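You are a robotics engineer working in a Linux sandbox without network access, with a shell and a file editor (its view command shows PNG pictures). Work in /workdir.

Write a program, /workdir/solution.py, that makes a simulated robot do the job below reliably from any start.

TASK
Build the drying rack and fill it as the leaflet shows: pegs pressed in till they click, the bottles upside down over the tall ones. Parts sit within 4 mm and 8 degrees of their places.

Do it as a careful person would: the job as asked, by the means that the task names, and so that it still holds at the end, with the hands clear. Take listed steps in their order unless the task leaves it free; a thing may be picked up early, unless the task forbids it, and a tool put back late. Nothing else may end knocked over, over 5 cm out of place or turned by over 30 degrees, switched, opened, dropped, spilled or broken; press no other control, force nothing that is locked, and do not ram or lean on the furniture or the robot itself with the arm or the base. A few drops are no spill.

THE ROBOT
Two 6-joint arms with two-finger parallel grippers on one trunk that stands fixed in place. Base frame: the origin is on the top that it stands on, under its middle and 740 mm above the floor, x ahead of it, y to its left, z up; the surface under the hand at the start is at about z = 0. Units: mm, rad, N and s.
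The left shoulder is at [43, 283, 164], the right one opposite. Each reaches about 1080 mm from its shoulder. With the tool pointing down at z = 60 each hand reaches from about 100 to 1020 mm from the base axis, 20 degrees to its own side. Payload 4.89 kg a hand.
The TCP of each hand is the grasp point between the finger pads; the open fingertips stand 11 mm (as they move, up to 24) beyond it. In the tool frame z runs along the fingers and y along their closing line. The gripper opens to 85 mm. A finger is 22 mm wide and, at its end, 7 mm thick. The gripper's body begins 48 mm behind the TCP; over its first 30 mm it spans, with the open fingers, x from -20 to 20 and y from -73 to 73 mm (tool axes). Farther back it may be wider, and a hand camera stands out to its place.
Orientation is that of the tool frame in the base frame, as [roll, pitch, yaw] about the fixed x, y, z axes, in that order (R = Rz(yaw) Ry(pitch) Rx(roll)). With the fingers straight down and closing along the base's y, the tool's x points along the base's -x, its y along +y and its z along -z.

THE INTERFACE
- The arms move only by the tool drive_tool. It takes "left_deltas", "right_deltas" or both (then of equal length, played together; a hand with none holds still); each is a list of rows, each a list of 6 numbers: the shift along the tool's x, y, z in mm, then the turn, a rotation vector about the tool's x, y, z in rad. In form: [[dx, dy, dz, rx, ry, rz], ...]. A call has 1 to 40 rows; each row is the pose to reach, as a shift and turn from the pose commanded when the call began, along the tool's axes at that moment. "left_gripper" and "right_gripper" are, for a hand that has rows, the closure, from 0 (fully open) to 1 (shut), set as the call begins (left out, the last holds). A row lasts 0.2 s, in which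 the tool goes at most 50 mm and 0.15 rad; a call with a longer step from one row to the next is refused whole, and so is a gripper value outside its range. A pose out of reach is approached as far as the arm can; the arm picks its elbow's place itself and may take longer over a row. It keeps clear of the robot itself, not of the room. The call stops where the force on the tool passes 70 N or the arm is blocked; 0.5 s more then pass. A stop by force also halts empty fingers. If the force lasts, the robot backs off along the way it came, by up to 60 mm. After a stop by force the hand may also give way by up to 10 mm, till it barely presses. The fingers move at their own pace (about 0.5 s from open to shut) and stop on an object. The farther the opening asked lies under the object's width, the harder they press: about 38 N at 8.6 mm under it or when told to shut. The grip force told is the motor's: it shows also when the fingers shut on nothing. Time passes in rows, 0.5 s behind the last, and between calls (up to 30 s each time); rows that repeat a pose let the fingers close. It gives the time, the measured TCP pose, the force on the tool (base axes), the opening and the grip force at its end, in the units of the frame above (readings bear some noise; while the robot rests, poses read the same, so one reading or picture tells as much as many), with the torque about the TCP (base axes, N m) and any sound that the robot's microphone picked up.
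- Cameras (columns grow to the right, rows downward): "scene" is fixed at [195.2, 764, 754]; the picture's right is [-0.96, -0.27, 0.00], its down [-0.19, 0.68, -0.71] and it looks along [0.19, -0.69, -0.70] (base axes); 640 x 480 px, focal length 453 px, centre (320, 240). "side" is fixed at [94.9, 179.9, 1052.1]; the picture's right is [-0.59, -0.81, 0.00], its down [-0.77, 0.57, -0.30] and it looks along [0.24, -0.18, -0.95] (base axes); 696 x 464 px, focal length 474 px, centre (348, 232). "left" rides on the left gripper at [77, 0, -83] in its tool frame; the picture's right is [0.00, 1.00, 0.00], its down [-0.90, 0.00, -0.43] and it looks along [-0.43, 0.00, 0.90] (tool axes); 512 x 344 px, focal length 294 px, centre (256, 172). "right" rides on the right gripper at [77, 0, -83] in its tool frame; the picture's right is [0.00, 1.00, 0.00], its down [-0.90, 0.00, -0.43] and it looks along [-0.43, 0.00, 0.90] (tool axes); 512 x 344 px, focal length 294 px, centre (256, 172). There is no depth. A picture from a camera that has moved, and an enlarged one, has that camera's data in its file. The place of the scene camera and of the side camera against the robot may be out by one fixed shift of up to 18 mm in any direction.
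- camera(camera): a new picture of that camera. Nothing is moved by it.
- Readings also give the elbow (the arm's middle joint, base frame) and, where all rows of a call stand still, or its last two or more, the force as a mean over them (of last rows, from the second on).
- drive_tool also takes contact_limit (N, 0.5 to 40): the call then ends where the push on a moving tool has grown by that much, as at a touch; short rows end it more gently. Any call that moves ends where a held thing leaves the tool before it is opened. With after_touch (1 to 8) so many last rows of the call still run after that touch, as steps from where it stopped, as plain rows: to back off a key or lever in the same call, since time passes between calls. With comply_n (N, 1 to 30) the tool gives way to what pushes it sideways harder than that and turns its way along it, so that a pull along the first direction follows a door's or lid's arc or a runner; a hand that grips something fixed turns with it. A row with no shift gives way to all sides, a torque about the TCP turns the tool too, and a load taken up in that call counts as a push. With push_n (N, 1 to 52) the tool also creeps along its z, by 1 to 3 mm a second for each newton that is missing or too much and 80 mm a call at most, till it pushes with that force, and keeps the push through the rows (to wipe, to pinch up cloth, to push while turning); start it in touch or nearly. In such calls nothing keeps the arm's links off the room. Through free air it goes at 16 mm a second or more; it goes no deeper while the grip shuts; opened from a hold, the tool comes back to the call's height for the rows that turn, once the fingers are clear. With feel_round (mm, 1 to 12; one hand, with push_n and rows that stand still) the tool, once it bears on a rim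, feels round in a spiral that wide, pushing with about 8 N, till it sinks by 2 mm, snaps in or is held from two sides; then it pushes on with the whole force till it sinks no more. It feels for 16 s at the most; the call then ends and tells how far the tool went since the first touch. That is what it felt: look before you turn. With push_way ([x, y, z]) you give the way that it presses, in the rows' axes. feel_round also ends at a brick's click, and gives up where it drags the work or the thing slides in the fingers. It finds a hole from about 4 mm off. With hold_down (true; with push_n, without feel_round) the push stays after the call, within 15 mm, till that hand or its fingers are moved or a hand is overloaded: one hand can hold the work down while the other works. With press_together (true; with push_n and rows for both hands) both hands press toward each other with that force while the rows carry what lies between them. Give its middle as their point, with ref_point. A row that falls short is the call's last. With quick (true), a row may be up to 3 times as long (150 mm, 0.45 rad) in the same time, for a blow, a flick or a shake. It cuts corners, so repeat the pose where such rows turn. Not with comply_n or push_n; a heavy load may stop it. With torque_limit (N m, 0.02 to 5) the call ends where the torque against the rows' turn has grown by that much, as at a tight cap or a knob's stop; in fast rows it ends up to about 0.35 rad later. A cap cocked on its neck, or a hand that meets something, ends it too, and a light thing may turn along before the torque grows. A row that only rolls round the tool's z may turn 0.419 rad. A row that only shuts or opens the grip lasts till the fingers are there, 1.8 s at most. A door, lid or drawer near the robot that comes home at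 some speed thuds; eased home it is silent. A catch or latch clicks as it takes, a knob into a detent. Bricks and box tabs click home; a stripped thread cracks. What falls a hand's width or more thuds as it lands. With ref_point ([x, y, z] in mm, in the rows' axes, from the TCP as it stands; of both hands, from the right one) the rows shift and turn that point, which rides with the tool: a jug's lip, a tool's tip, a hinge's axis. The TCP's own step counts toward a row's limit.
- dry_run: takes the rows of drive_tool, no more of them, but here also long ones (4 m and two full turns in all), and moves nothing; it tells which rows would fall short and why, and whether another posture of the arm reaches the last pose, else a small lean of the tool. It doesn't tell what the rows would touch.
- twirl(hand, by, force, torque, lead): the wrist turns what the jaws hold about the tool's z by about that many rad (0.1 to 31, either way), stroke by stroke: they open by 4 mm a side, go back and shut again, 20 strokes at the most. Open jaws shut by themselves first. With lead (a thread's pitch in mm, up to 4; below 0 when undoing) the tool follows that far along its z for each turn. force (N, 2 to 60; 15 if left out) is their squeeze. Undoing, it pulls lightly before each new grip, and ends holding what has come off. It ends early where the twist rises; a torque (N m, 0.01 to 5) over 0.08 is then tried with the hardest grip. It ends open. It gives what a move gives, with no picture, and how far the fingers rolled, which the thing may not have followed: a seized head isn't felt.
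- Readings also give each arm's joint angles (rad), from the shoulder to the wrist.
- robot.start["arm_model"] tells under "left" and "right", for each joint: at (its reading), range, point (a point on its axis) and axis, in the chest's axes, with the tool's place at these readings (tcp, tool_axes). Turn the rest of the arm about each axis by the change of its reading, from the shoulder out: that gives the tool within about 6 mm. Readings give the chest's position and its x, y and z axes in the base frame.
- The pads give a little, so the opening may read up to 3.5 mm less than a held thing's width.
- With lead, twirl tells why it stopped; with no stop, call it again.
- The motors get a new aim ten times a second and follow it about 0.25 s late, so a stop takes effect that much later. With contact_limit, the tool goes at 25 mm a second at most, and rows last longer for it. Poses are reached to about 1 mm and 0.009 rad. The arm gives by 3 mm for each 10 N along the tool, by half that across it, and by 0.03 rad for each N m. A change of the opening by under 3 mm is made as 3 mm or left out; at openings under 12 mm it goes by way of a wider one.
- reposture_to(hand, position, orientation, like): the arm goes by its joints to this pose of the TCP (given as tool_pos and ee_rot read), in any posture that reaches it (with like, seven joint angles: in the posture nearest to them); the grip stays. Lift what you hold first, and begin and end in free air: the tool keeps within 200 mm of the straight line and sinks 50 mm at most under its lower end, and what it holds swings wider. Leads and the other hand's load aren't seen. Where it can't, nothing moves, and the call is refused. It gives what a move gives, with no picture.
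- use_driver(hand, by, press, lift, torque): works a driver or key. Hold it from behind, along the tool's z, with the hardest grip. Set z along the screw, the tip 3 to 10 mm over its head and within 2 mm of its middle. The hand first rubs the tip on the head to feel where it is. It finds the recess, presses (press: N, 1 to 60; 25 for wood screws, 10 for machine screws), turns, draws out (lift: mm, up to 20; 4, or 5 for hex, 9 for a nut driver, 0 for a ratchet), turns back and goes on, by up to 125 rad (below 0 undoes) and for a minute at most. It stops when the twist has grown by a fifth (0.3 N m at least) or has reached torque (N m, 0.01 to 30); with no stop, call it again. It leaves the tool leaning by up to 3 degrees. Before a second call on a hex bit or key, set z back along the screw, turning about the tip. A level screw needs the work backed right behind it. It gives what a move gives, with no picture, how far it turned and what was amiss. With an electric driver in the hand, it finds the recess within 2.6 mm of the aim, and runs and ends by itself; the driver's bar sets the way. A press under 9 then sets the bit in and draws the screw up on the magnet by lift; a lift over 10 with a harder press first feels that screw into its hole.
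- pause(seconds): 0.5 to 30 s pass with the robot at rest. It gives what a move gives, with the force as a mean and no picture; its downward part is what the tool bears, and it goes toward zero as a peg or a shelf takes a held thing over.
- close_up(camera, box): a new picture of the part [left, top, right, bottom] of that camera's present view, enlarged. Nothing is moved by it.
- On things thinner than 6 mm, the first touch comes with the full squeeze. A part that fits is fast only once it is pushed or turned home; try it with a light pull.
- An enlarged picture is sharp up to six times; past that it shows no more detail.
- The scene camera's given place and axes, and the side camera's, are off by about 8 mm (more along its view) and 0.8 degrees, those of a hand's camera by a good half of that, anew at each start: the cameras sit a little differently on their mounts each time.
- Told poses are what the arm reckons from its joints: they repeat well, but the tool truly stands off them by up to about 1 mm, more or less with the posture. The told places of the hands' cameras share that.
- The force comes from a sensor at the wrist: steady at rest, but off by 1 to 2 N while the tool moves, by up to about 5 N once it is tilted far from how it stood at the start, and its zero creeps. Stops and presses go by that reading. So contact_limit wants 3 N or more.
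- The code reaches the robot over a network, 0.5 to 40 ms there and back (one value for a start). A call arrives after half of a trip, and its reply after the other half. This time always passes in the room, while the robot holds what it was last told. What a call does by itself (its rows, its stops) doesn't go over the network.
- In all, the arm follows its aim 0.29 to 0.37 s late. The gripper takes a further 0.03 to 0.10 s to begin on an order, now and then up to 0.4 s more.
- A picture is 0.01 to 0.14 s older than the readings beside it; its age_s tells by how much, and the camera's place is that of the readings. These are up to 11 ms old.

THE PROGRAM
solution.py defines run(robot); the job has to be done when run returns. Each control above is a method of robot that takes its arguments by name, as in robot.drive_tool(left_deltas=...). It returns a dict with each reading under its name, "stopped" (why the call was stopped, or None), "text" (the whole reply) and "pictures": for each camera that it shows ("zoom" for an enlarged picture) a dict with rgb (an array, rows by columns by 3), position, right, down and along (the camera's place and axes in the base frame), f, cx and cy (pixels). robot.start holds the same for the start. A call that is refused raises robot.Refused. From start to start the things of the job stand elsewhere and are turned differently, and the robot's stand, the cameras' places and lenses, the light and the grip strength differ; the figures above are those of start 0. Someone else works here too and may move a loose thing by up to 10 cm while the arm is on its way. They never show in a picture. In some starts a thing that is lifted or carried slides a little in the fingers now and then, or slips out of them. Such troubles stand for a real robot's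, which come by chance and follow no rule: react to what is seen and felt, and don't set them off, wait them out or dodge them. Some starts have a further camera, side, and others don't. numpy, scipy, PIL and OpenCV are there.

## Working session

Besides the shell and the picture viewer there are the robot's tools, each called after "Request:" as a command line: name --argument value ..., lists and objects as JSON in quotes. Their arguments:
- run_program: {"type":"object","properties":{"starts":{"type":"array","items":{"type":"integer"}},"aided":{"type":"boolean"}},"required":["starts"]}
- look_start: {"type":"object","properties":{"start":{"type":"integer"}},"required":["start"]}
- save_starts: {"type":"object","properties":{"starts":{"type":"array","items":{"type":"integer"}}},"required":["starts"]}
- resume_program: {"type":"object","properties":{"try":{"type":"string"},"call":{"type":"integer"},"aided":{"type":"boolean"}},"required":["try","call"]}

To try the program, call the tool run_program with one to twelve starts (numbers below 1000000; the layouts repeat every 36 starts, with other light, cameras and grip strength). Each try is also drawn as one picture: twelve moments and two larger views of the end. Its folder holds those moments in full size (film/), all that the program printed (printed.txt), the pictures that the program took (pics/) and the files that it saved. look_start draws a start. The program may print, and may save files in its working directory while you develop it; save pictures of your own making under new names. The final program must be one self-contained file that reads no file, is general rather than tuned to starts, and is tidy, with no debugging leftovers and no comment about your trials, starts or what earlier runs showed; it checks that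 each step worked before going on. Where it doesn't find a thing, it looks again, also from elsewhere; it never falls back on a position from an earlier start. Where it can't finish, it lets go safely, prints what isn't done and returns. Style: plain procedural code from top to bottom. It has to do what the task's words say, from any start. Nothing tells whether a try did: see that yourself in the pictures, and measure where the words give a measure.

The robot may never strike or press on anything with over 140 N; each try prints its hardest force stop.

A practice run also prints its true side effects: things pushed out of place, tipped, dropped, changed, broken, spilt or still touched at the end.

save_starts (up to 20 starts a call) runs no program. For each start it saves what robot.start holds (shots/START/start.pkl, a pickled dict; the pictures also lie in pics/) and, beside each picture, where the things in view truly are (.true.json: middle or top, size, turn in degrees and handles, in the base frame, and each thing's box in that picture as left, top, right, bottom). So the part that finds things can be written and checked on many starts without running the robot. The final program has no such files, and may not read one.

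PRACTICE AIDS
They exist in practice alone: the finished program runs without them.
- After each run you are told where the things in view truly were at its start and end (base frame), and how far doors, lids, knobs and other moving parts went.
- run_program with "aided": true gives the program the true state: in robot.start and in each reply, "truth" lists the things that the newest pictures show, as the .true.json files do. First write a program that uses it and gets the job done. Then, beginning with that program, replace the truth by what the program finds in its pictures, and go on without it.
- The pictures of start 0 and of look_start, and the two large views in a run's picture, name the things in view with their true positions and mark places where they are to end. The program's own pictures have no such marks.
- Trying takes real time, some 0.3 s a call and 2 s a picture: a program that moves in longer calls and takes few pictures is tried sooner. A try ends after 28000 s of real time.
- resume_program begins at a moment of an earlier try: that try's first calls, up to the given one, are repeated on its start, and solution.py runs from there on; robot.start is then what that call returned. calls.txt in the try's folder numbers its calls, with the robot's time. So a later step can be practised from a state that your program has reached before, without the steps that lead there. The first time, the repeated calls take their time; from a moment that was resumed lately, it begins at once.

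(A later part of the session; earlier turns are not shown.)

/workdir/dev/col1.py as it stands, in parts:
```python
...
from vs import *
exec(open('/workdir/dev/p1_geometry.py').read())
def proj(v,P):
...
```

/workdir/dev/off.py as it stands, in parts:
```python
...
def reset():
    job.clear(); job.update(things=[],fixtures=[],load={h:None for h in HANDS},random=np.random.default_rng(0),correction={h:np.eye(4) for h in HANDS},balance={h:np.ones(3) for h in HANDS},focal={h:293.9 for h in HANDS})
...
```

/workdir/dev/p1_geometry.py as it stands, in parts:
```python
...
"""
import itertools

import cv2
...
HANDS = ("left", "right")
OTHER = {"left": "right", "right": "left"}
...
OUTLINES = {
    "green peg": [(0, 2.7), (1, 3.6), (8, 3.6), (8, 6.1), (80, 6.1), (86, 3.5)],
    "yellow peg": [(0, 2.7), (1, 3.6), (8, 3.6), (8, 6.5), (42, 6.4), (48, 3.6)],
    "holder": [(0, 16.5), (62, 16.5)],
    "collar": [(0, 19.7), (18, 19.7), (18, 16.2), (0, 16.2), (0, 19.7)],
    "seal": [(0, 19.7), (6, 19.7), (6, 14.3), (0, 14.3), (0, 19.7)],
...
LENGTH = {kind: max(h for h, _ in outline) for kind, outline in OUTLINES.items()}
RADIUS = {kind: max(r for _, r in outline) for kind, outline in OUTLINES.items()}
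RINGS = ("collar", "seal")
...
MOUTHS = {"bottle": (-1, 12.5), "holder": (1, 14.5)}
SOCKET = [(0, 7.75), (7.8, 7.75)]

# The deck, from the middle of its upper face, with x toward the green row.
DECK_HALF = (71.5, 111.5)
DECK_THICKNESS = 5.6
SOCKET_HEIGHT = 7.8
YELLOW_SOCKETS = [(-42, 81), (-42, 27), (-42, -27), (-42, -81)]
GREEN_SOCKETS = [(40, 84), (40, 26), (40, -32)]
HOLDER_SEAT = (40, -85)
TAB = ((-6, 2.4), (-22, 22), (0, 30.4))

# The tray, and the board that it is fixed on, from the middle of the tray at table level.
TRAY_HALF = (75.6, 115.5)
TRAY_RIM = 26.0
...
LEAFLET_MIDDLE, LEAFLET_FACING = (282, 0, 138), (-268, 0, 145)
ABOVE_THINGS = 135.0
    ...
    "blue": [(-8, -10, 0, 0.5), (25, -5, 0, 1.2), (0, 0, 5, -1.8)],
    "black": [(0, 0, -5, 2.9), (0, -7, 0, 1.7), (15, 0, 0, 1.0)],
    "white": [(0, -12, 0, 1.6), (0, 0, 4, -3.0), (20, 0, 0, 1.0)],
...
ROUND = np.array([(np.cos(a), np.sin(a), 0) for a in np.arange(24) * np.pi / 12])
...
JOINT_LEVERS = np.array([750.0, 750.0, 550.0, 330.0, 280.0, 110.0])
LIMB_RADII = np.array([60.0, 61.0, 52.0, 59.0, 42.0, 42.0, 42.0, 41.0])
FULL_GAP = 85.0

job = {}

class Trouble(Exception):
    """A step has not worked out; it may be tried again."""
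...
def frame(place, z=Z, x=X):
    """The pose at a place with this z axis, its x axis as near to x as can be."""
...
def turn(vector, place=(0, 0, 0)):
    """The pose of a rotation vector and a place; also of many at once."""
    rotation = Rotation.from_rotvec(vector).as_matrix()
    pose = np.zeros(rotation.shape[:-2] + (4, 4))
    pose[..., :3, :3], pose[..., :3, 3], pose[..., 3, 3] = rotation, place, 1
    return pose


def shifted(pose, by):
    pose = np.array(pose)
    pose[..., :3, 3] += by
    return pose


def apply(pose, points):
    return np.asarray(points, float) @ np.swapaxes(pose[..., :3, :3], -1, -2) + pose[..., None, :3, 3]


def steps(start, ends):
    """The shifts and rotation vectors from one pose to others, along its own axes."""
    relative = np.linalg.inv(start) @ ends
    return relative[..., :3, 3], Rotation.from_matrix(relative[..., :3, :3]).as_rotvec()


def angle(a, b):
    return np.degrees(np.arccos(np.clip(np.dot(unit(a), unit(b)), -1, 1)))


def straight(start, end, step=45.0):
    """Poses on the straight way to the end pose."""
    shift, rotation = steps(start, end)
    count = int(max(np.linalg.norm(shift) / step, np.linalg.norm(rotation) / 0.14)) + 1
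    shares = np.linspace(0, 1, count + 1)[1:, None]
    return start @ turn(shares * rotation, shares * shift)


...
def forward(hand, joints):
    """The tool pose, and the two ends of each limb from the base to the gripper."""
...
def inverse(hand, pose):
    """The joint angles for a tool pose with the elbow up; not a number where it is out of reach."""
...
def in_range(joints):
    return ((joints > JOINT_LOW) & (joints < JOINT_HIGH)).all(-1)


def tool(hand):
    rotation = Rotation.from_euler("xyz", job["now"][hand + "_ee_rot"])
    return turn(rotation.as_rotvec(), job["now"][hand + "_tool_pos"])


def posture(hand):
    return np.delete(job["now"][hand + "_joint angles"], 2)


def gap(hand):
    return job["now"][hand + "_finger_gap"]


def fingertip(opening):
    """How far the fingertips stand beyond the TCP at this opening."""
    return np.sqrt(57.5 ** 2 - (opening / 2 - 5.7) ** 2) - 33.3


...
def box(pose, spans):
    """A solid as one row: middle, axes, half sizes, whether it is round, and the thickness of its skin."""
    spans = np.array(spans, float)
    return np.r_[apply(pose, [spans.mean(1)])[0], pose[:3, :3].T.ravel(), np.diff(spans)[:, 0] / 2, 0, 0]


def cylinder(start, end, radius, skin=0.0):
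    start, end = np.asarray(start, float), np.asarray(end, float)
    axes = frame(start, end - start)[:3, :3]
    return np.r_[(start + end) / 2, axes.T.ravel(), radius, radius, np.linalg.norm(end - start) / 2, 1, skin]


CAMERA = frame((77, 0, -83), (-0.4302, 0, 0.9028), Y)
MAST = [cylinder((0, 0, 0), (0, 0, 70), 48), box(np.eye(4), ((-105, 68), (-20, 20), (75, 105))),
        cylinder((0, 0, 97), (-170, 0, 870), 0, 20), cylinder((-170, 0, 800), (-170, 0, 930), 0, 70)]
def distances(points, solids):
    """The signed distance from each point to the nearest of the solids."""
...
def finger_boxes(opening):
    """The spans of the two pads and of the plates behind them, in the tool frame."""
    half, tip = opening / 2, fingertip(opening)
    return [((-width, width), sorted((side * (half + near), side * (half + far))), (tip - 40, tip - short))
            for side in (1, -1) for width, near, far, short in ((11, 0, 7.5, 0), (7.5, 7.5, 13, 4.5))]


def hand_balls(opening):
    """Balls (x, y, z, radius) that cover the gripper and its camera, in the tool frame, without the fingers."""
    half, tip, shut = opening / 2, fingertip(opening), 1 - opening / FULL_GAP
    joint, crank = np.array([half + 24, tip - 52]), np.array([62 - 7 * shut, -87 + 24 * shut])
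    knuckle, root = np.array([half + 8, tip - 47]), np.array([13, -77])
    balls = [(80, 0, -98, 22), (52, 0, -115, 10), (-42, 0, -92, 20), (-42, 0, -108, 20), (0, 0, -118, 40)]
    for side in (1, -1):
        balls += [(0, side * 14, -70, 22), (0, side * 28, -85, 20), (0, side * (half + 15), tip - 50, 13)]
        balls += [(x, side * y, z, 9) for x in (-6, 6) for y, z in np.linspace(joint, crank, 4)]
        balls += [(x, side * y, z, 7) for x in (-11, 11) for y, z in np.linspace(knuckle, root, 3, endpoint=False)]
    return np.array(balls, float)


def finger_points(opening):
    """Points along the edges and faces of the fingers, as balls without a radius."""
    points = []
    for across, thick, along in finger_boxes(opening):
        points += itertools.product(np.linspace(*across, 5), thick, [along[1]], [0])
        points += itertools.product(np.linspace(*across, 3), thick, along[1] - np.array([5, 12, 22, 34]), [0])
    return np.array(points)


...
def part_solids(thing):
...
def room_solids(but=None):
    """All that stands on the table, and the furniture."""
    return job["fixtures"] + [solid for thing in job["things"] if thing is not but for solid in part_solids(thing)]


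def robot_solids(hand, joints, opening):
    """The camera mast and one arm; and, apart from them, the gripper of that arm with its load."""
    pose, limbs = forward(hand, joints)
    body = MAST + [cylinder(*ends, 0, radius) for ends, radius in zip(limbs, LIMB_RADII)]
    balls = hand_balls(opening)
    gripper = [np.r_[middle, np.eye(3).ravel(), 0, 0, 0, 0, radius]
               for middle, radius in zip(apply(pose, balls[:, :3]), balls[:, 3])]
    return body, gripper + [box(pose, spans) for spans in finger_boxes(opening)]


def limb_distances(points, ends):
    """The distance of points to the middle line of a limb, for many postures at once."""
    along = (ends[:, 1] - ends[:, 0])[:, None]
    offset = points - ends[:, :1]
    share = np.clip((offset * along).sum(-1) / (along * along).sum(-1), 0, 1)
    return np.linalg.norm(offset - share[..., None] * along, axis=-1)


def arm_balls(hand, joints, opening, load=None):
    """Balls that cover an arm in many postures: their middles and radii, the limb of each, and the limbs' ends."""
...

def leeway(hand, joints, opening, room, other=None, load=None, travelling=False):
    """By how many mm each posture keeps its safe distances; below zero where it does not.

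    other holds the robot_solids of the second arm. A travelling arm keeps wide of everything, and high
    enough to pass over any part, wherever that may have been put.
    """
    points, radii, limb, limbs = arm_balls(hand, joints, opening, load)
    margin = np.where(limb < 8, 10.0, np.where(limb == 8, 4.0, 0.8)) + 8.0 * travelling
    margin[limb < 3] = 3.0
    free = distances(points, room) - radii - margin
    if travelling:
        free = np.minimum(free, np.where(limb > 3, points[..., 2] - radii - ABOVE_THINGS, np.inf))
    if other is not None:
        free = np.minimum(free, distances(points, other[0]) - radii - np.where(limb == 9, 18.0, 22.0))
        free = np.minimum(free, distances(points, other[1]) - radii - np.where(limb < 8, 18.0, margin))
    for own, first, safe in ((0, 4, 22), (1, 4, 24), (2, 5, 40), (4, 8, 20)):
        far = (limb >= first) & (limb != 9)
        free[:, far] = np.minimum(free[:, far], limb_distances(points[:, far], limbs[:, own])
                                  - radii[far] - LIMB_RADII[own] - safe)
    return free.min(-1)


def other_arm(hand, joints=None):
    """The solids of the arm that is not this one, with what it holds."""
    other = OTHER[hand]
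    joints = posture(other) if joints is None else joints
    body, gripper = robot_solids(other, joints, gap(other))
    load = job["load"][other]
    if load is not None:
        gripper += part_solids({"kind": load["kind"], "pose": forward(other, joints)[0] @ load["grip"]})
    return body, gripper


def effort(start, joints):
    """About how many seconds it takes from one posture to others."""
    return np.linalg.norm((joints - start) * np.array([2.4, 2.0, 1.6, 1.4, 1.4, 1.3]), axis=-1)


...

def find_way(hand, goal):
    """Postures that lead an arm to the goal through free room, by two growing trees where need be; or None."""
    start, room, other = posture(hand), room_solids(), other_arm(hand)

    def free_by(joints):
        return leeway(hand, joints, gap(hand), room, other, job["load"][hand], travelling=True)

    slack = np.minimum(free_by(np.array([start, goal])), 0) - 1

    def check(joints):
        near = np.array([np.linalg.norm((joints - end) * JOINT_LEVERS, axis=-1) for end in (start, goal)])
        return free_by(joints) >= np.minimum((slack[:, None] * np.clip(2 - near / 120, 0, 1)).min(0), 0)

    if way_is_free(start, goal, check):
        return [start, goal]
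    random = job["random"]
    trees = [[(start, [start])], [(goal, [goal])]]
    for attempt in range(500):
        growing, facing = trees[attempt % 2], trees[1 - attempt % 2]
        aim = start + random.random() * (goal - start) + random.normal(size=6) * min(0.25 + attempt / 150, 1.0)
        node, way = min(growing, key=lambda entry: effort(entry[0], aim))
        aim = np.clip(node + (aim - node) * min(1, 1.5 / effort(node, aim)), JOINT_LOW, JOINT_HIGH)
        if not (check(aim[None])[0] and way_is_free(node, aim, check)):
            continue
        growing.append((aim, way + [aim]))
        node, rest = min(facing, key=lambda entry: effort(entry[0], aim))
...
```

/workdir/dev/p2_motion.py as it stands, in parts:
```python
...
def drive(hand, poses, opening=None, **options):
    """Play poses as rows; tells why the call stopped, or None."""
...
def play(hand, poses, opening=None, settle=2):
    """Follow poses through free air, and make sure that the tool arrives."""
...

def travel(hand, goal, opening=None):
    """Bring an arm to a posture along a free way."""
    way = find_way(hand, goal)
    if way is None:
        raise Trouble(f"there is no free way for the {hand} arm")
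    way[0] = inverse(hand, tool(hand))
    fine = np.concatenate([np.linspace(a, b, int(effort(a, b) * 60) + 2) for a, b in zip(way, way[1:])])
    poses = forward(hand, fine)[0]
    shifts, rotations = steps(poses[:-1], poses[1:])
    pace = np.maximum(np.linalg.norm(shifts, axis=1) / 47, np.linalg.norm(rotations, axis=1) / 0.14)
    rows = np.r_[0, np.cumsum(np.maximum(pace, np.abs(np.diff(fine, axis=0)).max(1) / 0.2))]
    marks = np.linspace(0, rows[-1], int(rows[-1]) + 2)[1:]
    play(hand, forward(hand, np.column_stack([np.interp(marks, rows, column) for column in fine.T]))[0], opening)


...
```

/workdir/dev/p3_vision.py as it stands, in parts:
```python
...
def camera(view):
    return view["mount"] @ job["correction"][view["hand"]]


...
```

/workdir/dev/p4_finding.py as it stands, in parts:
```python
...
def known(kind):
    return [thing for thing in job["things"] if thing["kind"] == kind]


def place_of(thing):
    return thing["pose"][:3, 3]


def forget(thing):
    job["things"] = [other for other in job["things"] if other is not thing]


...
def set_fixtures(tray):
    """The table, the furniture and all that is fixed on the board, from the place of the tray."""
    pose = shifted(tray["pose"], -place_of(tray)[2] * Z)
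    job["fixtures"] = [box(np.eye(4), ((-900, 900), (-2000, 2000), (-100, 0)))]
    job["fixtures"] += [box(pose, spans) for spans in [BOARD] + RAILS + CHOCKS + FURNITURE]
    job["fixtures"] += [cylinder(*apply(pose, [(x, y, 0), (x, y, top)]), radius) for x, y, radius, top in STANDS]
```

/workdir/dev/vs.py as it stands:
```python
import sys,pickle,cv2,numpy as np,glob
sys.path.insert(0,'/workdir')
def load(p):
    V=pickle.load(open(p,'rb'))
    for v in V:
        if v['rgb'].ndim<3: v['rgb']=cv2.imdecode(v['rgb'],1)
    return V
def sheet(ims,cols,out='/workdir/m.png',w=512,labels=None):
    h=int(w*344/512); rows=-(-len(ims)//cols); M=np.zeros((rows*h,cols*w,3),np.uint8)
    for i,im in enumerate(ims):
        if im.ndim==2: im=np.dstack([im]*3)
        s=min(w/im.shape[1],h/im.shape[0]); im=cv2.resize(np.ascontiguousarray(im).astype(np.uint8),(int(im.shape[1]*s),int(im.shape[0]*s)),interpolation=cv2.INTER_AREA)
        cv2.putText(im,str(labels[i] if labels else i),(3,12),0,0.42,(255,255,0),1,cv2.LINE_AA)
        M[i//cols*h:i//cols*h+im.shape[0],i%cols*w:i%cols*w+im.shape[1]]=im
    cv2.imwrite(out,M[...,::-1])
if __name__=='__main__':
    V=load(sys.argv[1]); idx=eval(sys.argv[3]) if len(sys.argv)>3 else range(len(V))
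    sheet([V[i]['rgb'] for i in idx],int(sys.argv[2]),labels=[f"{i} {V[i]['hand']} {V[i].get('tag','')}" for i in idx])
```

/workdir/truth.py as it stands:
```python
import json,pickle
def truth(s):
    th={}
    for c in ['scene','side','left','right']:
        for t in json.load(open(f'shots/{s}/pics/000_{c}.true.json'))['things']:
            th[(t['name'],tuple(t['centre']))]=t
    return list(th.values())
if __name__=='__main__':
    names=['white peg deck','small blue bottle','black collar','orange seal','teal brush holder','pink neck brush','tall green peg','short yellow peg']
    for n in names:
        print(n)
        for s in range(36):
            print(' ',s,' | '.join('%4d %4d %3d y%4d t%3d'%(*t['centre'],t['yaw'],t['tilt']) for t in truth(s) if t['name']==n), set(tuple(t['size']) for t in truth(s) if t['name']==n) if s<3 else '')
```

View /workdir/m.png

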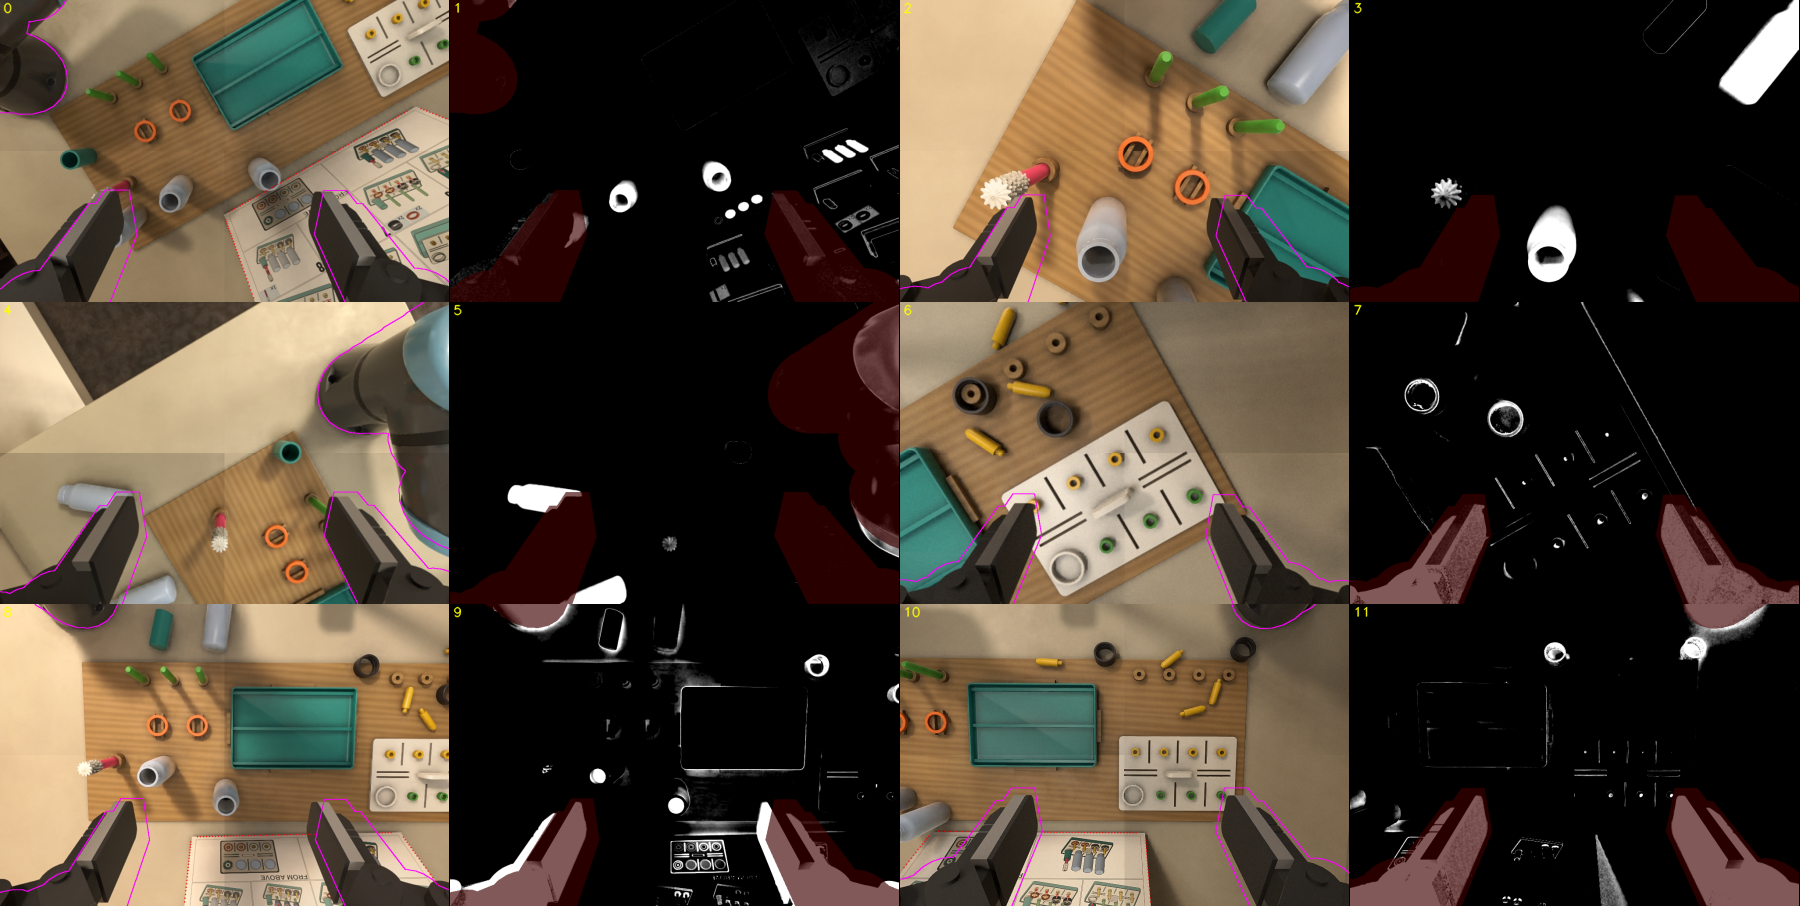

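```bash
cd /workdir; python3 - <<'E'
p='dev/p1_geometry.py'; s=open(p).read()
s=s.replace('"black": [(0, 0, -5, 2.9), (0, -7, 0, 1.7), (15, 0, 0, 1.0)]','"black": [(0, 0, -5, 2.8), (0, -7, -4, 3.9), (15, 0, 0, 1.0)]')
s=s.replace('''SOCKET = [(0, 7.75), (7.8, 7.75)]
''','''SOCKET = [(0, 7.75), (7.8, 7.75)]

# For each kind of part: the width that the fingers meet, how far under it they are sent, the heights between
# which they may bear, how much of that they must cover, and how far the part is lowered straight into place.
WIDTH = {"deck": 8.4, "green peg": 12.2, "yellow peg": 13.0, "holder": 33.0, "collar": 39.4, "seal": 39.4,
         "bottle": 44.0, "brush": 21.5}
SQUEEZE = {"deck": 9, "green peg": 13, "yellow peg": 13, "holder": 7, "collar": 7, "seal": 4, "bottle": 7, "brush": 7}
SHANK = {"green peg": (9, 80), "yellow peg": (8, 42), "holder": (0, 62), "collar": (0, 18), "seal": (0, 6),
         "bottle": (24, 109), "brush": (86, 124)}
LEAST_BITE = {"green peg": 8, "yellow peg": 6, "holder": 12, "collar": 8, "seal": 3.5, "bottle": 12, "brush": 15}
LEAD_IN = {"deck": 30, "green peg": 25, "yellow peg": 25, "holder": 25, "collar": 62, "seal": 62, "bottle": 100,
           "brush": 75}
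''')
s=s.replace('''FULL_GAP = 85.0
''','''FULL_GAP = 85.0
PARKED = [np.array([pan, -0.35, 1.85, 1.5, 1.57, 0.0]) for pan in (-0.35, -1.3, -2.5)]
''')
a=s.index('def leeway('); b=s.index('def other_arm(')
s=s[:a]+'''def leeway(hand, joints, opening, room, other=None, load=None, travelling=False):
    """By how many mm each posture keeps its safe distances; below zero where it does not.

    The columns are for the room, the arm itself, the two groups of solids of the other arm, and the height.
    A travelling arm keeps wide of everything, and high enough to pass over any part, wherever that may be put.
    """
    points, radii, limb, limbs = arm_balls(hand, joints, opening, load)
    margin = np.where(limb < 8, 10.0, np.where(limb == 8, 4.0, 0.8)) + 8.0 * travelling
    margin[limb < 3] = 3.0
    free = np.full((len(points), 5), 100.0)
    free[:, 0] = (distances(points, room) - radii - margin).min(1)
    for own, first, safe in ((0, 4, 22), (1, 4, 24), (2, 5, 40), (4, 8, 20)):
        far = limb >= first
        apart = limb_distances(points[:, far], limbs[:, own]) - radii[far] - LIMB_RADII[own] - safe
        free[:, 1] = np.minimum(free[:, 1], apart.min(1))
    if other is not None:
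        free[:, 2] = (distances(points, other[0]) - radii - 22).min(1)
        free[:, 3] = (distances(points, other[1]) - radii - np.where(limb < 8, 22, margin)).min(1)
    if travelling:
        free[:, 4] = (points[..., 2] - radii)[:, limb > 3].min(1) - ABOVE_THINGS
    return free


'''+s[b:]
s=s.replace('''def find_way(hand, goal):''','''def find_way(hand, goal, opening):''')
s=s.replace('''        return leeway(hand, joints, gap(hand), room, other, job["load"][hand], travelling=True)

    slack = np.minimum(free_by(np.array([start, goal])), 0) - 1

    def check(joints):
        near = np.array([np.linalg.norm((joints - end) * JOINT_LEVERS, axis=-1) for end in (start, goal)])
        return free_by(joints) >= np.minimum((slack[:, None] * np.clip(2 - near / 120, 0, 1)).min(0), 0)
''','''        return leeway(hand, joints, opening, room, other, job["load"][hand], travelling=True)

    ends = np.array([start, goal])
    slack = np.minimum(free_by(ends), 0) - 1

    def check(joints):
        away = np.linalg.norm((joints - ends[:, None]) * JOINT_LEVERS, axis=-1)[..., None]
        needed = slack[:, None] + np.maximum(away - 60, 0) * np.array([0.1, 0.03, 0.05, 0.1, 0.25])
        return (free_by(joints) >= np.minimum(needed.min(0), 0)).all(1)
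''')
s=s.replace("for attempt in range(500):","for attempt in range(400):")
s=s.replace('''def robot_solids(hand, joints, opening):
    """The camera mast and one arm; and, apart from them, the gripper of that arm with its load."""
    pose, limbs = forward(hand, joints)
    body = MAST + [cylinder(*ends, 0, radius) for ends, radius in zip(limbs, LIMB_RADII)]
    balls = hand_balls(opening)
    gripper = [np.r_[middle, np.eye(3).ravel(), 0, 0, 0, 0, radius]
               for middle, radius in zip(apply(pose, balls[:, :3]), balls[:, 3])]
    return body, gripper + [box(pose, spans) for spans in finger_boxes(opening)]
''','''def gripper_solids(pose, opening):
    balls = hand_balls(opening)
    solids = [np.r_[middle, np.eye(3).ravel(), 0, 0, 0, 0, radius]
              for middle, radius in zip(apply(pose, balls[:, :3]), balls[:, 3])]
    return solids + [box(pose, spans) for spans in finger_boxes(opening)]
''')
a=s.index('def other_arm('); b=s.index('def effort(')
s=s[:a]+'''def other_arm(hand, joints=None, opening=None):
    """The solids of the camera mast and the other arm; and, apart from them, of its gripper and its load."""
    other = OTHER[hand]
    pose, limbs = forward(other, posture(other) if joints is None else joints)
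    gripper, load = gripper_solids(pose, opening or gap(other)), job["load"][other]
    if load is not None and opening is None:
        gripper += part_solids({"kind": load["kind"], "pose": pose @ load["grip"]})
    return MAST + [cylinder(*ends, 0, radius) for ends, radius in zip(limbs, LIMB_RADII)], gripper


'''+s[b:]
s=s.replace("def finger_points(opening):","@functools.lru_cache(64)\ndef finger_points(opening):").replace("def hand_balls(opening):","@functools.lru_cache(64)\ndef hand_balls(opening):").replace("import itertools\n","import functools\nimport itertools\n")
open(p,'w').write(s)
p='dev/p2_motion.py'; s=open(p).read()
a=s.index('def travel(')
s=s[:a]+'''def follow(hand, way, opening):
    """Move an arm through postures, at the pace that the rows allow."""
    way = [inverse(hand, tool(hand))] + way[1:]
    fine = np.concatenate([np.linspace(a, b, int(effort(a, b) * 60) + 2) for a, b in zip(way, way[1:])])
    poses = forward(hand, fine)[0]
    shifts, rotations = steps(poses[:-1], poses[1:])
    pace = np.maximum(np.linalg.norm(shifts, axis=1) / 47, np.linalg.norm(rotations, axis=1) / 0.14)
    rows = np.r_[0, np.cumsum(np.maximum(pace, np.abs(np.diff(fine, axis=0)).max(1) / 0.2))]
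    marks = np.linspace(0, rows[-1], int(rows[-1]) + 2)[1:]
    play(hand, forward(hand, np.column_stack([np.interp(marks, rows, column) for column in fine.T]))[0], opening)


def travel(hand, goal, opening=None, may_park=True):
    """Bring an arm to a posture along a free way; the other arm is parked if it bars the way."""
    other, width = OTHER[hand], max(gap(hand), opening or 0)
    way = None
    if leeway(hand, goal, opening or width, [], other_arm(hand), job["load"][hand]).min() > -3:
        way = find_way(hand, goal, width)
    for parked in PARKED if may_park else ():
        if way is None and effort(posture(other), parked) > 0.1 and is_spared(hand, goal, parked, opening or width):
            way_out = find_way(other, parked, gap(other))
            if way_out is None:
                travel(hand, PARKED[0], may_park=False)
                travel(other, parked, may_park=False)
            else:
                follow(other, way_out, None)
            way = find_way(hand, goal, width)
    if way is None:
        raise Trouble(f"there is no free way for the {hand} arm")
    follow(hand, way, opening)


def is_spared(hand, joints, parked, opening):
    """Whether these postures of an arm keep clear of the other arm in its posture."""
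    return leeway(hand, joints, opening, [], other_arm(hand, parked), job["load"][hand])[:, 2:4].min() >= 0


def aside(hand, joints, opening):
    """A posture of the other arm that leaves room for these postures: its present one or a parked one; or None."""
    postures = [posture(OTHER[hand])] + PARKED
    return next((parked for parked in postures if is_spared(hand, joints, parked, opening)), None)


def go(hand, goal, opening, parked):
    """Bring the other arm to its posture, and then this one to its goal."""
    if effort(posture(OTHER[hand]), parked) > 0.1:
        travel(OTHER[hand], parked)
    travel(hand, goal, opening)


def set_gap(hand, opening):
    drive(hand, [tool(hand)] * 2, opening)


def creep(hand, pose, limit=6.0):
    """Move slowly to a pose or to a touch; tells how far the tool is still from the pose."""
    drive(hand, straight(tool(hand), pose, 4.0), contact_limit=limit)
    return np.linalg.norm(pose[:3, 3] - tool(hand)[:3, 3])
'''
open(p,'w').write(s)
E
cat > dev/p5_planning.py <<'E'


# ---------------------------------------------------------------- choosing how to look, grip and hand over

def viewpoint(hand, point, distance, tilt, dislike=None):
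    """A posture from which a hand camera sees a point, and one for the other arm; or None.

    The line of sight is about tilt degrees off the vertical. dislike gives a cost for poses of the camera.
    """
    tilts = np.unique(np.clip(tilt + np.array([-15, 0, 15, 30]), 0, 80))
    choices = [(lean, np.sin(np.radians(lean)) * way + np.cos(np.radians(lean)) * Z, heading)
               for lean in tilts for way in ROUND[::2 if lean else 24] for heading in ROUND[::2]]
    lenses = np.array([frame(point + distance * sight, -sight, heading) for _, sight, heading in choices]) @ turn(-0.1 * X)
    joints = inverse(hand, lenses @ np.linalg.inv(CAMERA))
    costs = effort(posture(hand), joints) + np.abs([choice[0] - tilt for choice in choices]) / 6
    costs = np.where(in_range(joints), costs + (dislike(lenses) if dislike else 0), np.inf)
    order = np.argsort(costs)[:np.isfinite(costs).sum()]
    shares, room = np.linspace(0.1, 1 - 30 / distance, 14), room_solids()
    rays = lenses[:, None, :3, 3] + shares[:, None] * (point - lenses[:, None, :3, 3])
    postures = [posture(OTHER[hand])] + (PARKED if job["load"][OTHER[hand]] is None else [])
    for parked in postures:
        other = other_arm(hand, parked)
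        for some in np.array_split(order, len(order) // 40 + 1):
            limbs = forward(hand, joints[some])[1]
            arms = [limb_distances(rays[some], limbs[:, i]) - LIMB_RADII[i] for i in range(5)]
            some = some[(np.min(arms + [distances(rays[some], other[0])], 0) > 30 * shares).all(1)
                        & (distances(rays[some], room + other[1]) > 0).all(1)] if len(some) else some
            if len(some):
                free = leeway(hand, joints[some], FULL_GAP, room, other, travelling=True)
                good = (free[:, :4].min(1) >= 0) & (free[:, 4] > -40)
                if good.any():
                    return joints[some[good][0]], parked
    return None


def look_from(hand, point, distance, tilt, dislike=None):
    """Turn a hand camera to a point; tells whether that could be done."""
    found = viewpoint(hand, np.array(point, float), distance, tilt, dislike)
    if found is not None:
        go(hand, found[0], FULL_GAP, found[1])
    return found is not None


@functools.lru_cache(None)
def grips(kind):
    """Ways to hold a part: its poses in the tool frame, and for each how poor the hold is, the angle in degrees
    by which the tool is off the top of the part, and how much of the top is left free."""
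    tip = fingertip(WIDTH[kind])
    if kind == "deck":
        poses = np.array([frame((0, 0, tip + 9), -Z, side * Y) @ turn(0 * Z, -np.mean(TAB[0]) * X) for side in (1, -1)])
        return poses, np.zeros(2), np.zeros(2), np.zeros(2)
    length, (low, high) = LENGTH[kind], SHANK[kind]
    pitches = np.array([0, 180] + [side * pitch for pitch in (15, 30, 45, 55, 65, 78, 90, 102, 115, 125, 135, 150, 165)
                                   for side in (1, -1)])
    depths = np.r_[-4:6, 7, 10, 14, 18] if RADIUS[kind] < 8 else np.r_[0:5, 6, 9, 12, 15, 18, 22]
    choices = np.array(list(itertools.product(pitches, np.arange(0, length + 1, max(length // 16, 2)), depths)), float)
    pitch, height, depth = choices.T
    axes = np.outer(np.sin(np.radians(pitch)), X) - np.outer(np.cos(np.radians(pitch)), Z)
    places = np.outer(tip - depth, Z) + (length / 2 - height)[:, None] * axes
    _, first = np.unique(np.column_stack([pitch, places]).round(), axis=0, return_index=True)
    poses = turn(np.outer(np.pi - np.radians(pitch[first]), Y), places[first])
    heights = np.arange(low + 0.25, high, 0.5)
    line = apply(poses, np.outer(heights - length / 2, Z))
    covered = (np.abs(line[..., 0]) < 10.5) & (line[..., 2] < tip - 0.7) & (line[..., 2] > tip - 36)
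    bite, middle = covered.sum(1) / 2, (covered * heights).sum(1) / np.maximum(covered.sum(1), 1)
    inside = np.where(covered, np.minimum(tip - line[..., 2], 11 - np.abs(line[..., 0])), 0).max(1)
    local = np.linalg.inv(poses)
    balls = hand_balls(WIDTH[kind])
    palm = (distances(apply(local, balls[:, :3]), part_solids({"kind": kind, "pose": np.eye(4)})) - balls[:, 3]).min(1)
    free_top = length / 2 - apply(local, finger_points(WIDTH[kind])[:, :3])[..., 2].max(1)
    poor = (2.5 * np.maximum(1 - bite / min(high - low, 26), 0) + np.abs(middle - length / 2) / 60
            + 2 * np.maximum(1 - inside / min(0.7 * RADIUS[kind], 10, high - low), 0))
    good = (bite >= LEAST_BITE[kind]) & (inside > 2.2) & (palm > 1)
    return poses[good], poor[good], np.abs(pitch[first][good]), free_top[good]


def lead_in(pose, rise):
    """Poses of the tool from a part's place outward: straight up first, then back along the tool."""
    ups = np.array([up * Z for up in np.linspace(0, rise, int(rise / 16) + 2)])
    backs = rise * Z - np.outer(np.linspace(0, max(115 - rise, 20), 4)[1:], pose[:3, 2])
    return np.array([shifted(pose, offset) for offset in np.r_[ups, backs]])


def reaches(hand, poses, opening, room):
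    """The postures of an arm along these poses, and one for the other arm; or None if it cannot go there."""
    joints = inverse(hand, poses)
    if in_range(joints).all() and leeway(hand, joints, opening, room).min() >= 0:
        parked = aside(hand, joints, opening)
        if parked is not None:
            return joints, parked
    return None


def finger_room(poses, opening, solids):
    """How far the fingers at each pose are from the solids."""
    points = finger_points(opening)[:, :3]
    return np.concatenate([distances(apply(some, points), solids).min(1)
                           for some in np.array_split(poses, len(poses) // 300 + 1)])


def spins(kind, count=24):
    return turn(np.outer(np.arange(1 if kind == "deck" else count) * 2 * np.pi / count, Z))


def ways_to_put(hand, kind, grip, target):
    """How a hand can bring a part that it holds to its place, the best way first."""
    room, poses = room_solids(), target @ spins(kind) @ np.linalg.inv(grip)
    joints = inverse(hand, poses)
    for play_room in (8, 4.5):
        opening = WIDTH[kind] + play_room
        spare = finger_room(shifted(poses, 1.5 * Z), opening + 6, room)
        costs = np.where(in_range(joints), effort(posture(hand), joints) - 0.5 * np.minimum(spare, 3), np.inf)
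        for index in np.argsort(costs)[:np.isfinite(costs).sum()]:
            found = reaches(hand, shifted(lead_in(poses[index], LEAD_IN[kind]), 1.0 * Z), opening, room)
            if found is not None:
                yield {"pose": poses[index], "opening": opening, "joints": found[0], "parked": found[1]}


def ways_to_take(thing, play_room):
    """Grips on a lying or standing part that leave the fingers room, with the hand, the use and the cost of each."""
    kind, room = thing["kind"], room_solids(but=thing)
    holds, poor, pitch, free_top = grips(kind)
    level = frame(place_of(thing), thing["pose"][:3, 2], thing["pose"][:3, 0] if kind == "deck" else Z)
    poses = (level @ spins(kind))[:, None] @ np.linalg.inv(holds)
    lean = np.degrees(np.arccos(np.clip(-poses[..., 2, 2], -1, 1)))
    spin, hold = np.nonzero((lean < 57) & (np.abs(poses[..., 2, 1]) < (0.6 if kind not in RINGS else 0.3)))
    tips = [(x, y, fingertip(WIDTH[kind])) for x in (-11, 11) for y in np.array([-0.5, 0.5]) * WIDTH[kind]]
    low = distances(apply(poses[spin, hold], tips), room).min(1) < 1
    spin, hold = spin[~low], hold[~low]
    poses, lean, opening = poses[spin, hold], lean[spin, hold], WIDTH[kind] + play_room
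    wanted_top = min(0.4 * LENGTH[kind], 40)
    uses = {"put": np.where(pitch <= 55, (pitch / 22) ** 2, np.inf),
            "hand over": np.where(free_top > 0.7 * wanted_top, 4 + 5 * np.maximum(1 - free_top / wanted_top, 0), np.inf),
            "lay aside": np.full(len(holds), 30.0)}
    groups = spin * 1000 + np.round(np.degrees(np.arctan2(holds[hold, 0, 2], holds[hold, 2, 2]))) % 360
    spare, options = np.full(len(poses), np.nan), []
    for use, extra in uses.items():
        costs = poor[hold] + extra[hold] + (lean / 30) ** 2 + 6 * poses[:, 2, 1] ** 2
        order = np.argsort(costs)[:np.isfinite(costs).sum()]
        for group in np.unique(groups[order]):
            members = order[groups[order] == group]
            for some in np.array_split(members, len(members) // 12 + 1):
                new = some[np.isnan(spare[some])]
                if len(new):
                    tight = finger_room(poses[new], opening, room) < 1
                    spare[new] = np.where(tight, -1, finger_room(shifted(poses[new], 3 * Z), opening + 5, room))
                if (spare[some] > -1).any():
                    total = np.where(spare[some] > -1, costs[some] - 0.3 * np.minimum(spare[some], 2), np.inf)
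                    options.append((total.min(), use, poses[some[np.argmin(total)]], holds[hold[some[np.argmin(total)]]]))
                    break
    ways = []
    for hand in HANDS if options else ():
        joints = inverse(hand, np.array([option[2] for option in options]))
        ways += [{"cost": cost + 0.25 * effort(PARKED[0], q), "use": use, "pose": pose, "grip": grip, "hand": hand,
                  "opening": opening} for (cost, use, pose, grip), q in zip(options, joints) if in_range(q)]
    return sorted(ways, key=lambda way: way["cost"])


def way_to_hand_over(giver, kind, grip, target):
    """Where and how the other hand can take a part over, so that it can then put it in; or None."""
    taker, opening = OTHER[giver], WIDTH[kind] + 10
    holds, poor, pitch, _ = [column[grips(kind)[2] <= 45] for column in grips(kind)]
    relative = ((grip @ spins(kind, 8))[:, None] @ np.linalg.inv(holds)).reshape(-1, 4, 4)
    holds, crossed = np.tile(holds, (8, 1, 1)), np.abs(relative[:, 1, 1])
    order = np.argsort(np.tile(poor + (pitch / 15) ** 2, 8) + 0.5 * crossed)
    giving, balls = gripper_solids(np.eye(4), WIDTH[kind] + 4) + gripper_solids(np.eye(4), opening), hand_balls(opening)
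    random, room, tried = job["random"], room_solids(), []
    backs = turn(0 * ROUND[:4], np.outer([0, -20, -45, -70], Z))
    for some in np.array_split(order, len(order) // 150 + 1):
        some = some[finger_room(relative[some], opening - 4, giving) > 2.5]
        for index in some[(distances(apply(relative[some], balls[:, :3]), giving) - balls[:, 3]).min(1) > 5] if len(some) else ():
            if len(tried) > 7:
                return None
            if any(np.allclose(relative[index, :3, :3], earlier, atol=0.01) for earlier in tried):
                continue
            tried.append(relative[index, :3, :3])
            put = next(ways_to_put(taker, kind, holds[index], target), None)
            if put is None:
                continue
            places = random.uniform((270, -200, 230), (470, 200, 420), (5000, 3))
            poses = turn(Rotation.random(5000, random).as_rotvec(), places) @ np.linalg.inv(grip)
            mine, yours = inverse(giver, poses), inverse(taker, poses @ relative[index])
            costs = effort(PARKED[0], mine) + effort(put["joints"][-1], yours)
            costs = np.where(in_range(mine) & in_range(yours), costs, np.inf)
            for pose in poses[np.argsort(costs)[:min(np.isfinite(costs).sum(), 40)]]:
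                mine, yours = inverse(giver, pose @ backs), inverse(taker, pose @ relative[index] @ backs)
                if not (in_range(mine - 0.08) & in_range(mine + 0.08) & in_range(yours - 0.08) & in_range(yours + 0.08)).all():
                    continue
                free = np.r_[leeway(giver, mine, opening, room, other_arm(giver, yours[0], opening)),
                             leeway(taker, yours, opening, room, other_arm(taker, mine[0], opening))]
                if free[:, 0].min() > 15 and free[:, 1:3].min() > 5 and free[:, 3].min() > 0:
                    return {"giver": mine[0], "taker": yours[-1], "grip": holds[index], "opening": opening,
                            "relative": relative[index]}
    return None


def plan(thing, target, failed=()):
    """The best way to take a part such that it can be brought to its place; or None."""
    kind, room, fallback = thing["kind"], room_solids(but=thing), None
    for play_room in (8, 4.5):
        tries = 0
        for way in ways_to_take(thing, play_room):
            if any(hand == way["hand"] and np.allclose(pose[:3, :3], way["pose"][:3, :3], atol=0.1) for hand, pose in failed):
                continue
            if way["use"] == "hand over" and tries > 12 or way["use"] == "lay aside" and fallback:
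                continue
            found = reaches(way["hand"], lead_in(way["pose"], LEAD_IN[kind]), way["opening"], room)
            if found is None:
                continue
            way["joints"], way["parked"] = found
            if way["use"] == "lay aside":
                fallback = way
                continue
            tries += way["use"] == "hand over"
            kept = job["things"]
            forget(thing)
            if way["use"] == "put":
                onward = next(ways_to_put(way["hand"], kind, way["grip"], target), None)
            else:
                onward = way["meeting"] = way_to_hand_over(way["hand"], kind, way["grip"], target)
            job["things"] = kept
            if onward is not None:
                return way
    return fallback
E
cat > dev/t8.py <<'E'
exec(open('/workdir/dev/off.py').read())
from truth import truth
def world(s,stage):
    reset(); job['now']={}
    for h in HANDS:
        T=forward(h,PARKED[0])[0]; job['now'].update({h+'_tool_pos':T[:3,3],h+'_ee_rot':Rotation.from_matrix(T[:3,:3]).as_euler('xyz'),h+'_joint angles':np.insert(PARKED[0],2,0),h+'_finger_gap':85.})
    T=truth(s); seal=max([t['centre'] for t in T if 'seal' in t['name']],key=lambda c:c[1]); tp=frame([seal[0]+5,seal[1]+180,0])
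    tray={'kind':'tray','pose':tp}; set_fixtures(tray); leaf={'kind':'leaflet','pose':tp@frame(LEAFLET_MIDDLE,LEAFLET_FACING)}
    job['things']=[tray,leaf,{'kind':'deck','pose':shifted(tp,24*Z)}]
    for t in T:
        kind=next((k for k in ('holder','bottle','collar','seal','brush','green peg','yellow peg') if k in t['name']),None)
        if kind is None: continue
        lying=t['tilt']>45; y=np.radians(t['yaw'])
        ax=np.array([np.cos(y),np.sin(y),0])*(1 if hash(s)%2 else -1) if lying else (-Z if kind=='bottle' else Z)
        job['things'].append({'kind':kind,'pose':frame(np.array(t['centre'])+(0.5*Z if lying else 0),ax),'views':[]})
    return tp
def tgt(kind,deck,i):
    xy={'green peg':GREEN_SOCKETS,'yellow peg':YELLOW_SOCKETS,'holder':[HOLDER_SEAT],'collar':YELLOW_SOCKETS[:2],'seal':YELLOW_SOCKETS[2:],'bottle':GREEN_SOCKETS,'brush':[HOLDER_SEAT]}[kind][i]
    return deck@frame(list(xy)+[LENGTH[kind]/2+(3 if kind=='brush' else 0)])
if __name__=='__main__':
  print(forward('right',PARKED[0])[0][:3,3],{k:len(grips(k)[0]) for k in OUTLINES})
  for s in eval(sys.argv[1]):
    world(s,0); deck=known('deck')[0]['pose']; out=[]
    for kind in ('green peg','yellow peg','holder','collar','seal','bottle','brush'):
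        for i,t in enumerate(known(kind)):
            t0=time.time(); w=plan(t,tgt(kind,deck,i)); dt=time.time()-t0
            if w is None: out.append(f'{kind[:3]} NONE {place_of(t)}')
            else:
                lean=angle(w['pose'][:3,2],-Z); m=w.get('meeting')
                out.append(f"{kind[:3]} {w['hand'][0]}{w['use'][0]}{lean:.0f}"+(f"/{angle(m['grip'][:3,2],-Z):.0f}" if m else '')+('t' if w['opening']<WIDTH[kind]+6 else '')+('' if np.allclose(w['parked'],PARKED[0]) else 'P')+(f' {dt:.1f}s' if dt>1.5 else ''))
            forget(t); job['things'].append({'kind':kind,'pose':tgt(kind,deck,i)})
    print(s,'; '.join(out),flush=True)
E
time python3 dev/t8.py "[0,7,9]"
```

```text
[ 430.37 -412.34  348.96] {'green peg': 4557, 'yellow peg': 4172, 'holder': 5042, 'collar': 2382, 'seal': 978, 'bottle': 2791, 'brush': 865}
0 gre rp0; gre rp0; gre rp0; yel rh35/0P; yel lh35/0; yel NONE [177.  404.    6.5]; hol lp0P; col rp0; col lp0; sea rp0; sea rp0; bot rh0/0; bot rh0/0; bot rh0/0; bru rp0
7 gre rp0; gre lp0P; gre lp0P; yel rp45P; yel lp45; yel lp45; hol rp15; col rp0P; col lp0; sea rp0; sea lp0 1.8s; bot rh0/0; bot rh0/0; bot rh0/0; bru rp0
9 gre rp0; gre rp0; gre rp0; yel rp45P; yel rh19/0P; yel rh12/0P; hol lh0/0P; col rp0; col lp0; sea rp0; sea rp0 1.9s; bot lh0/0; bot rh0/0; bot rh25/0; bru rp0
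real	0m21.778s
user	0m20.782s
sys	0m0.338s
```

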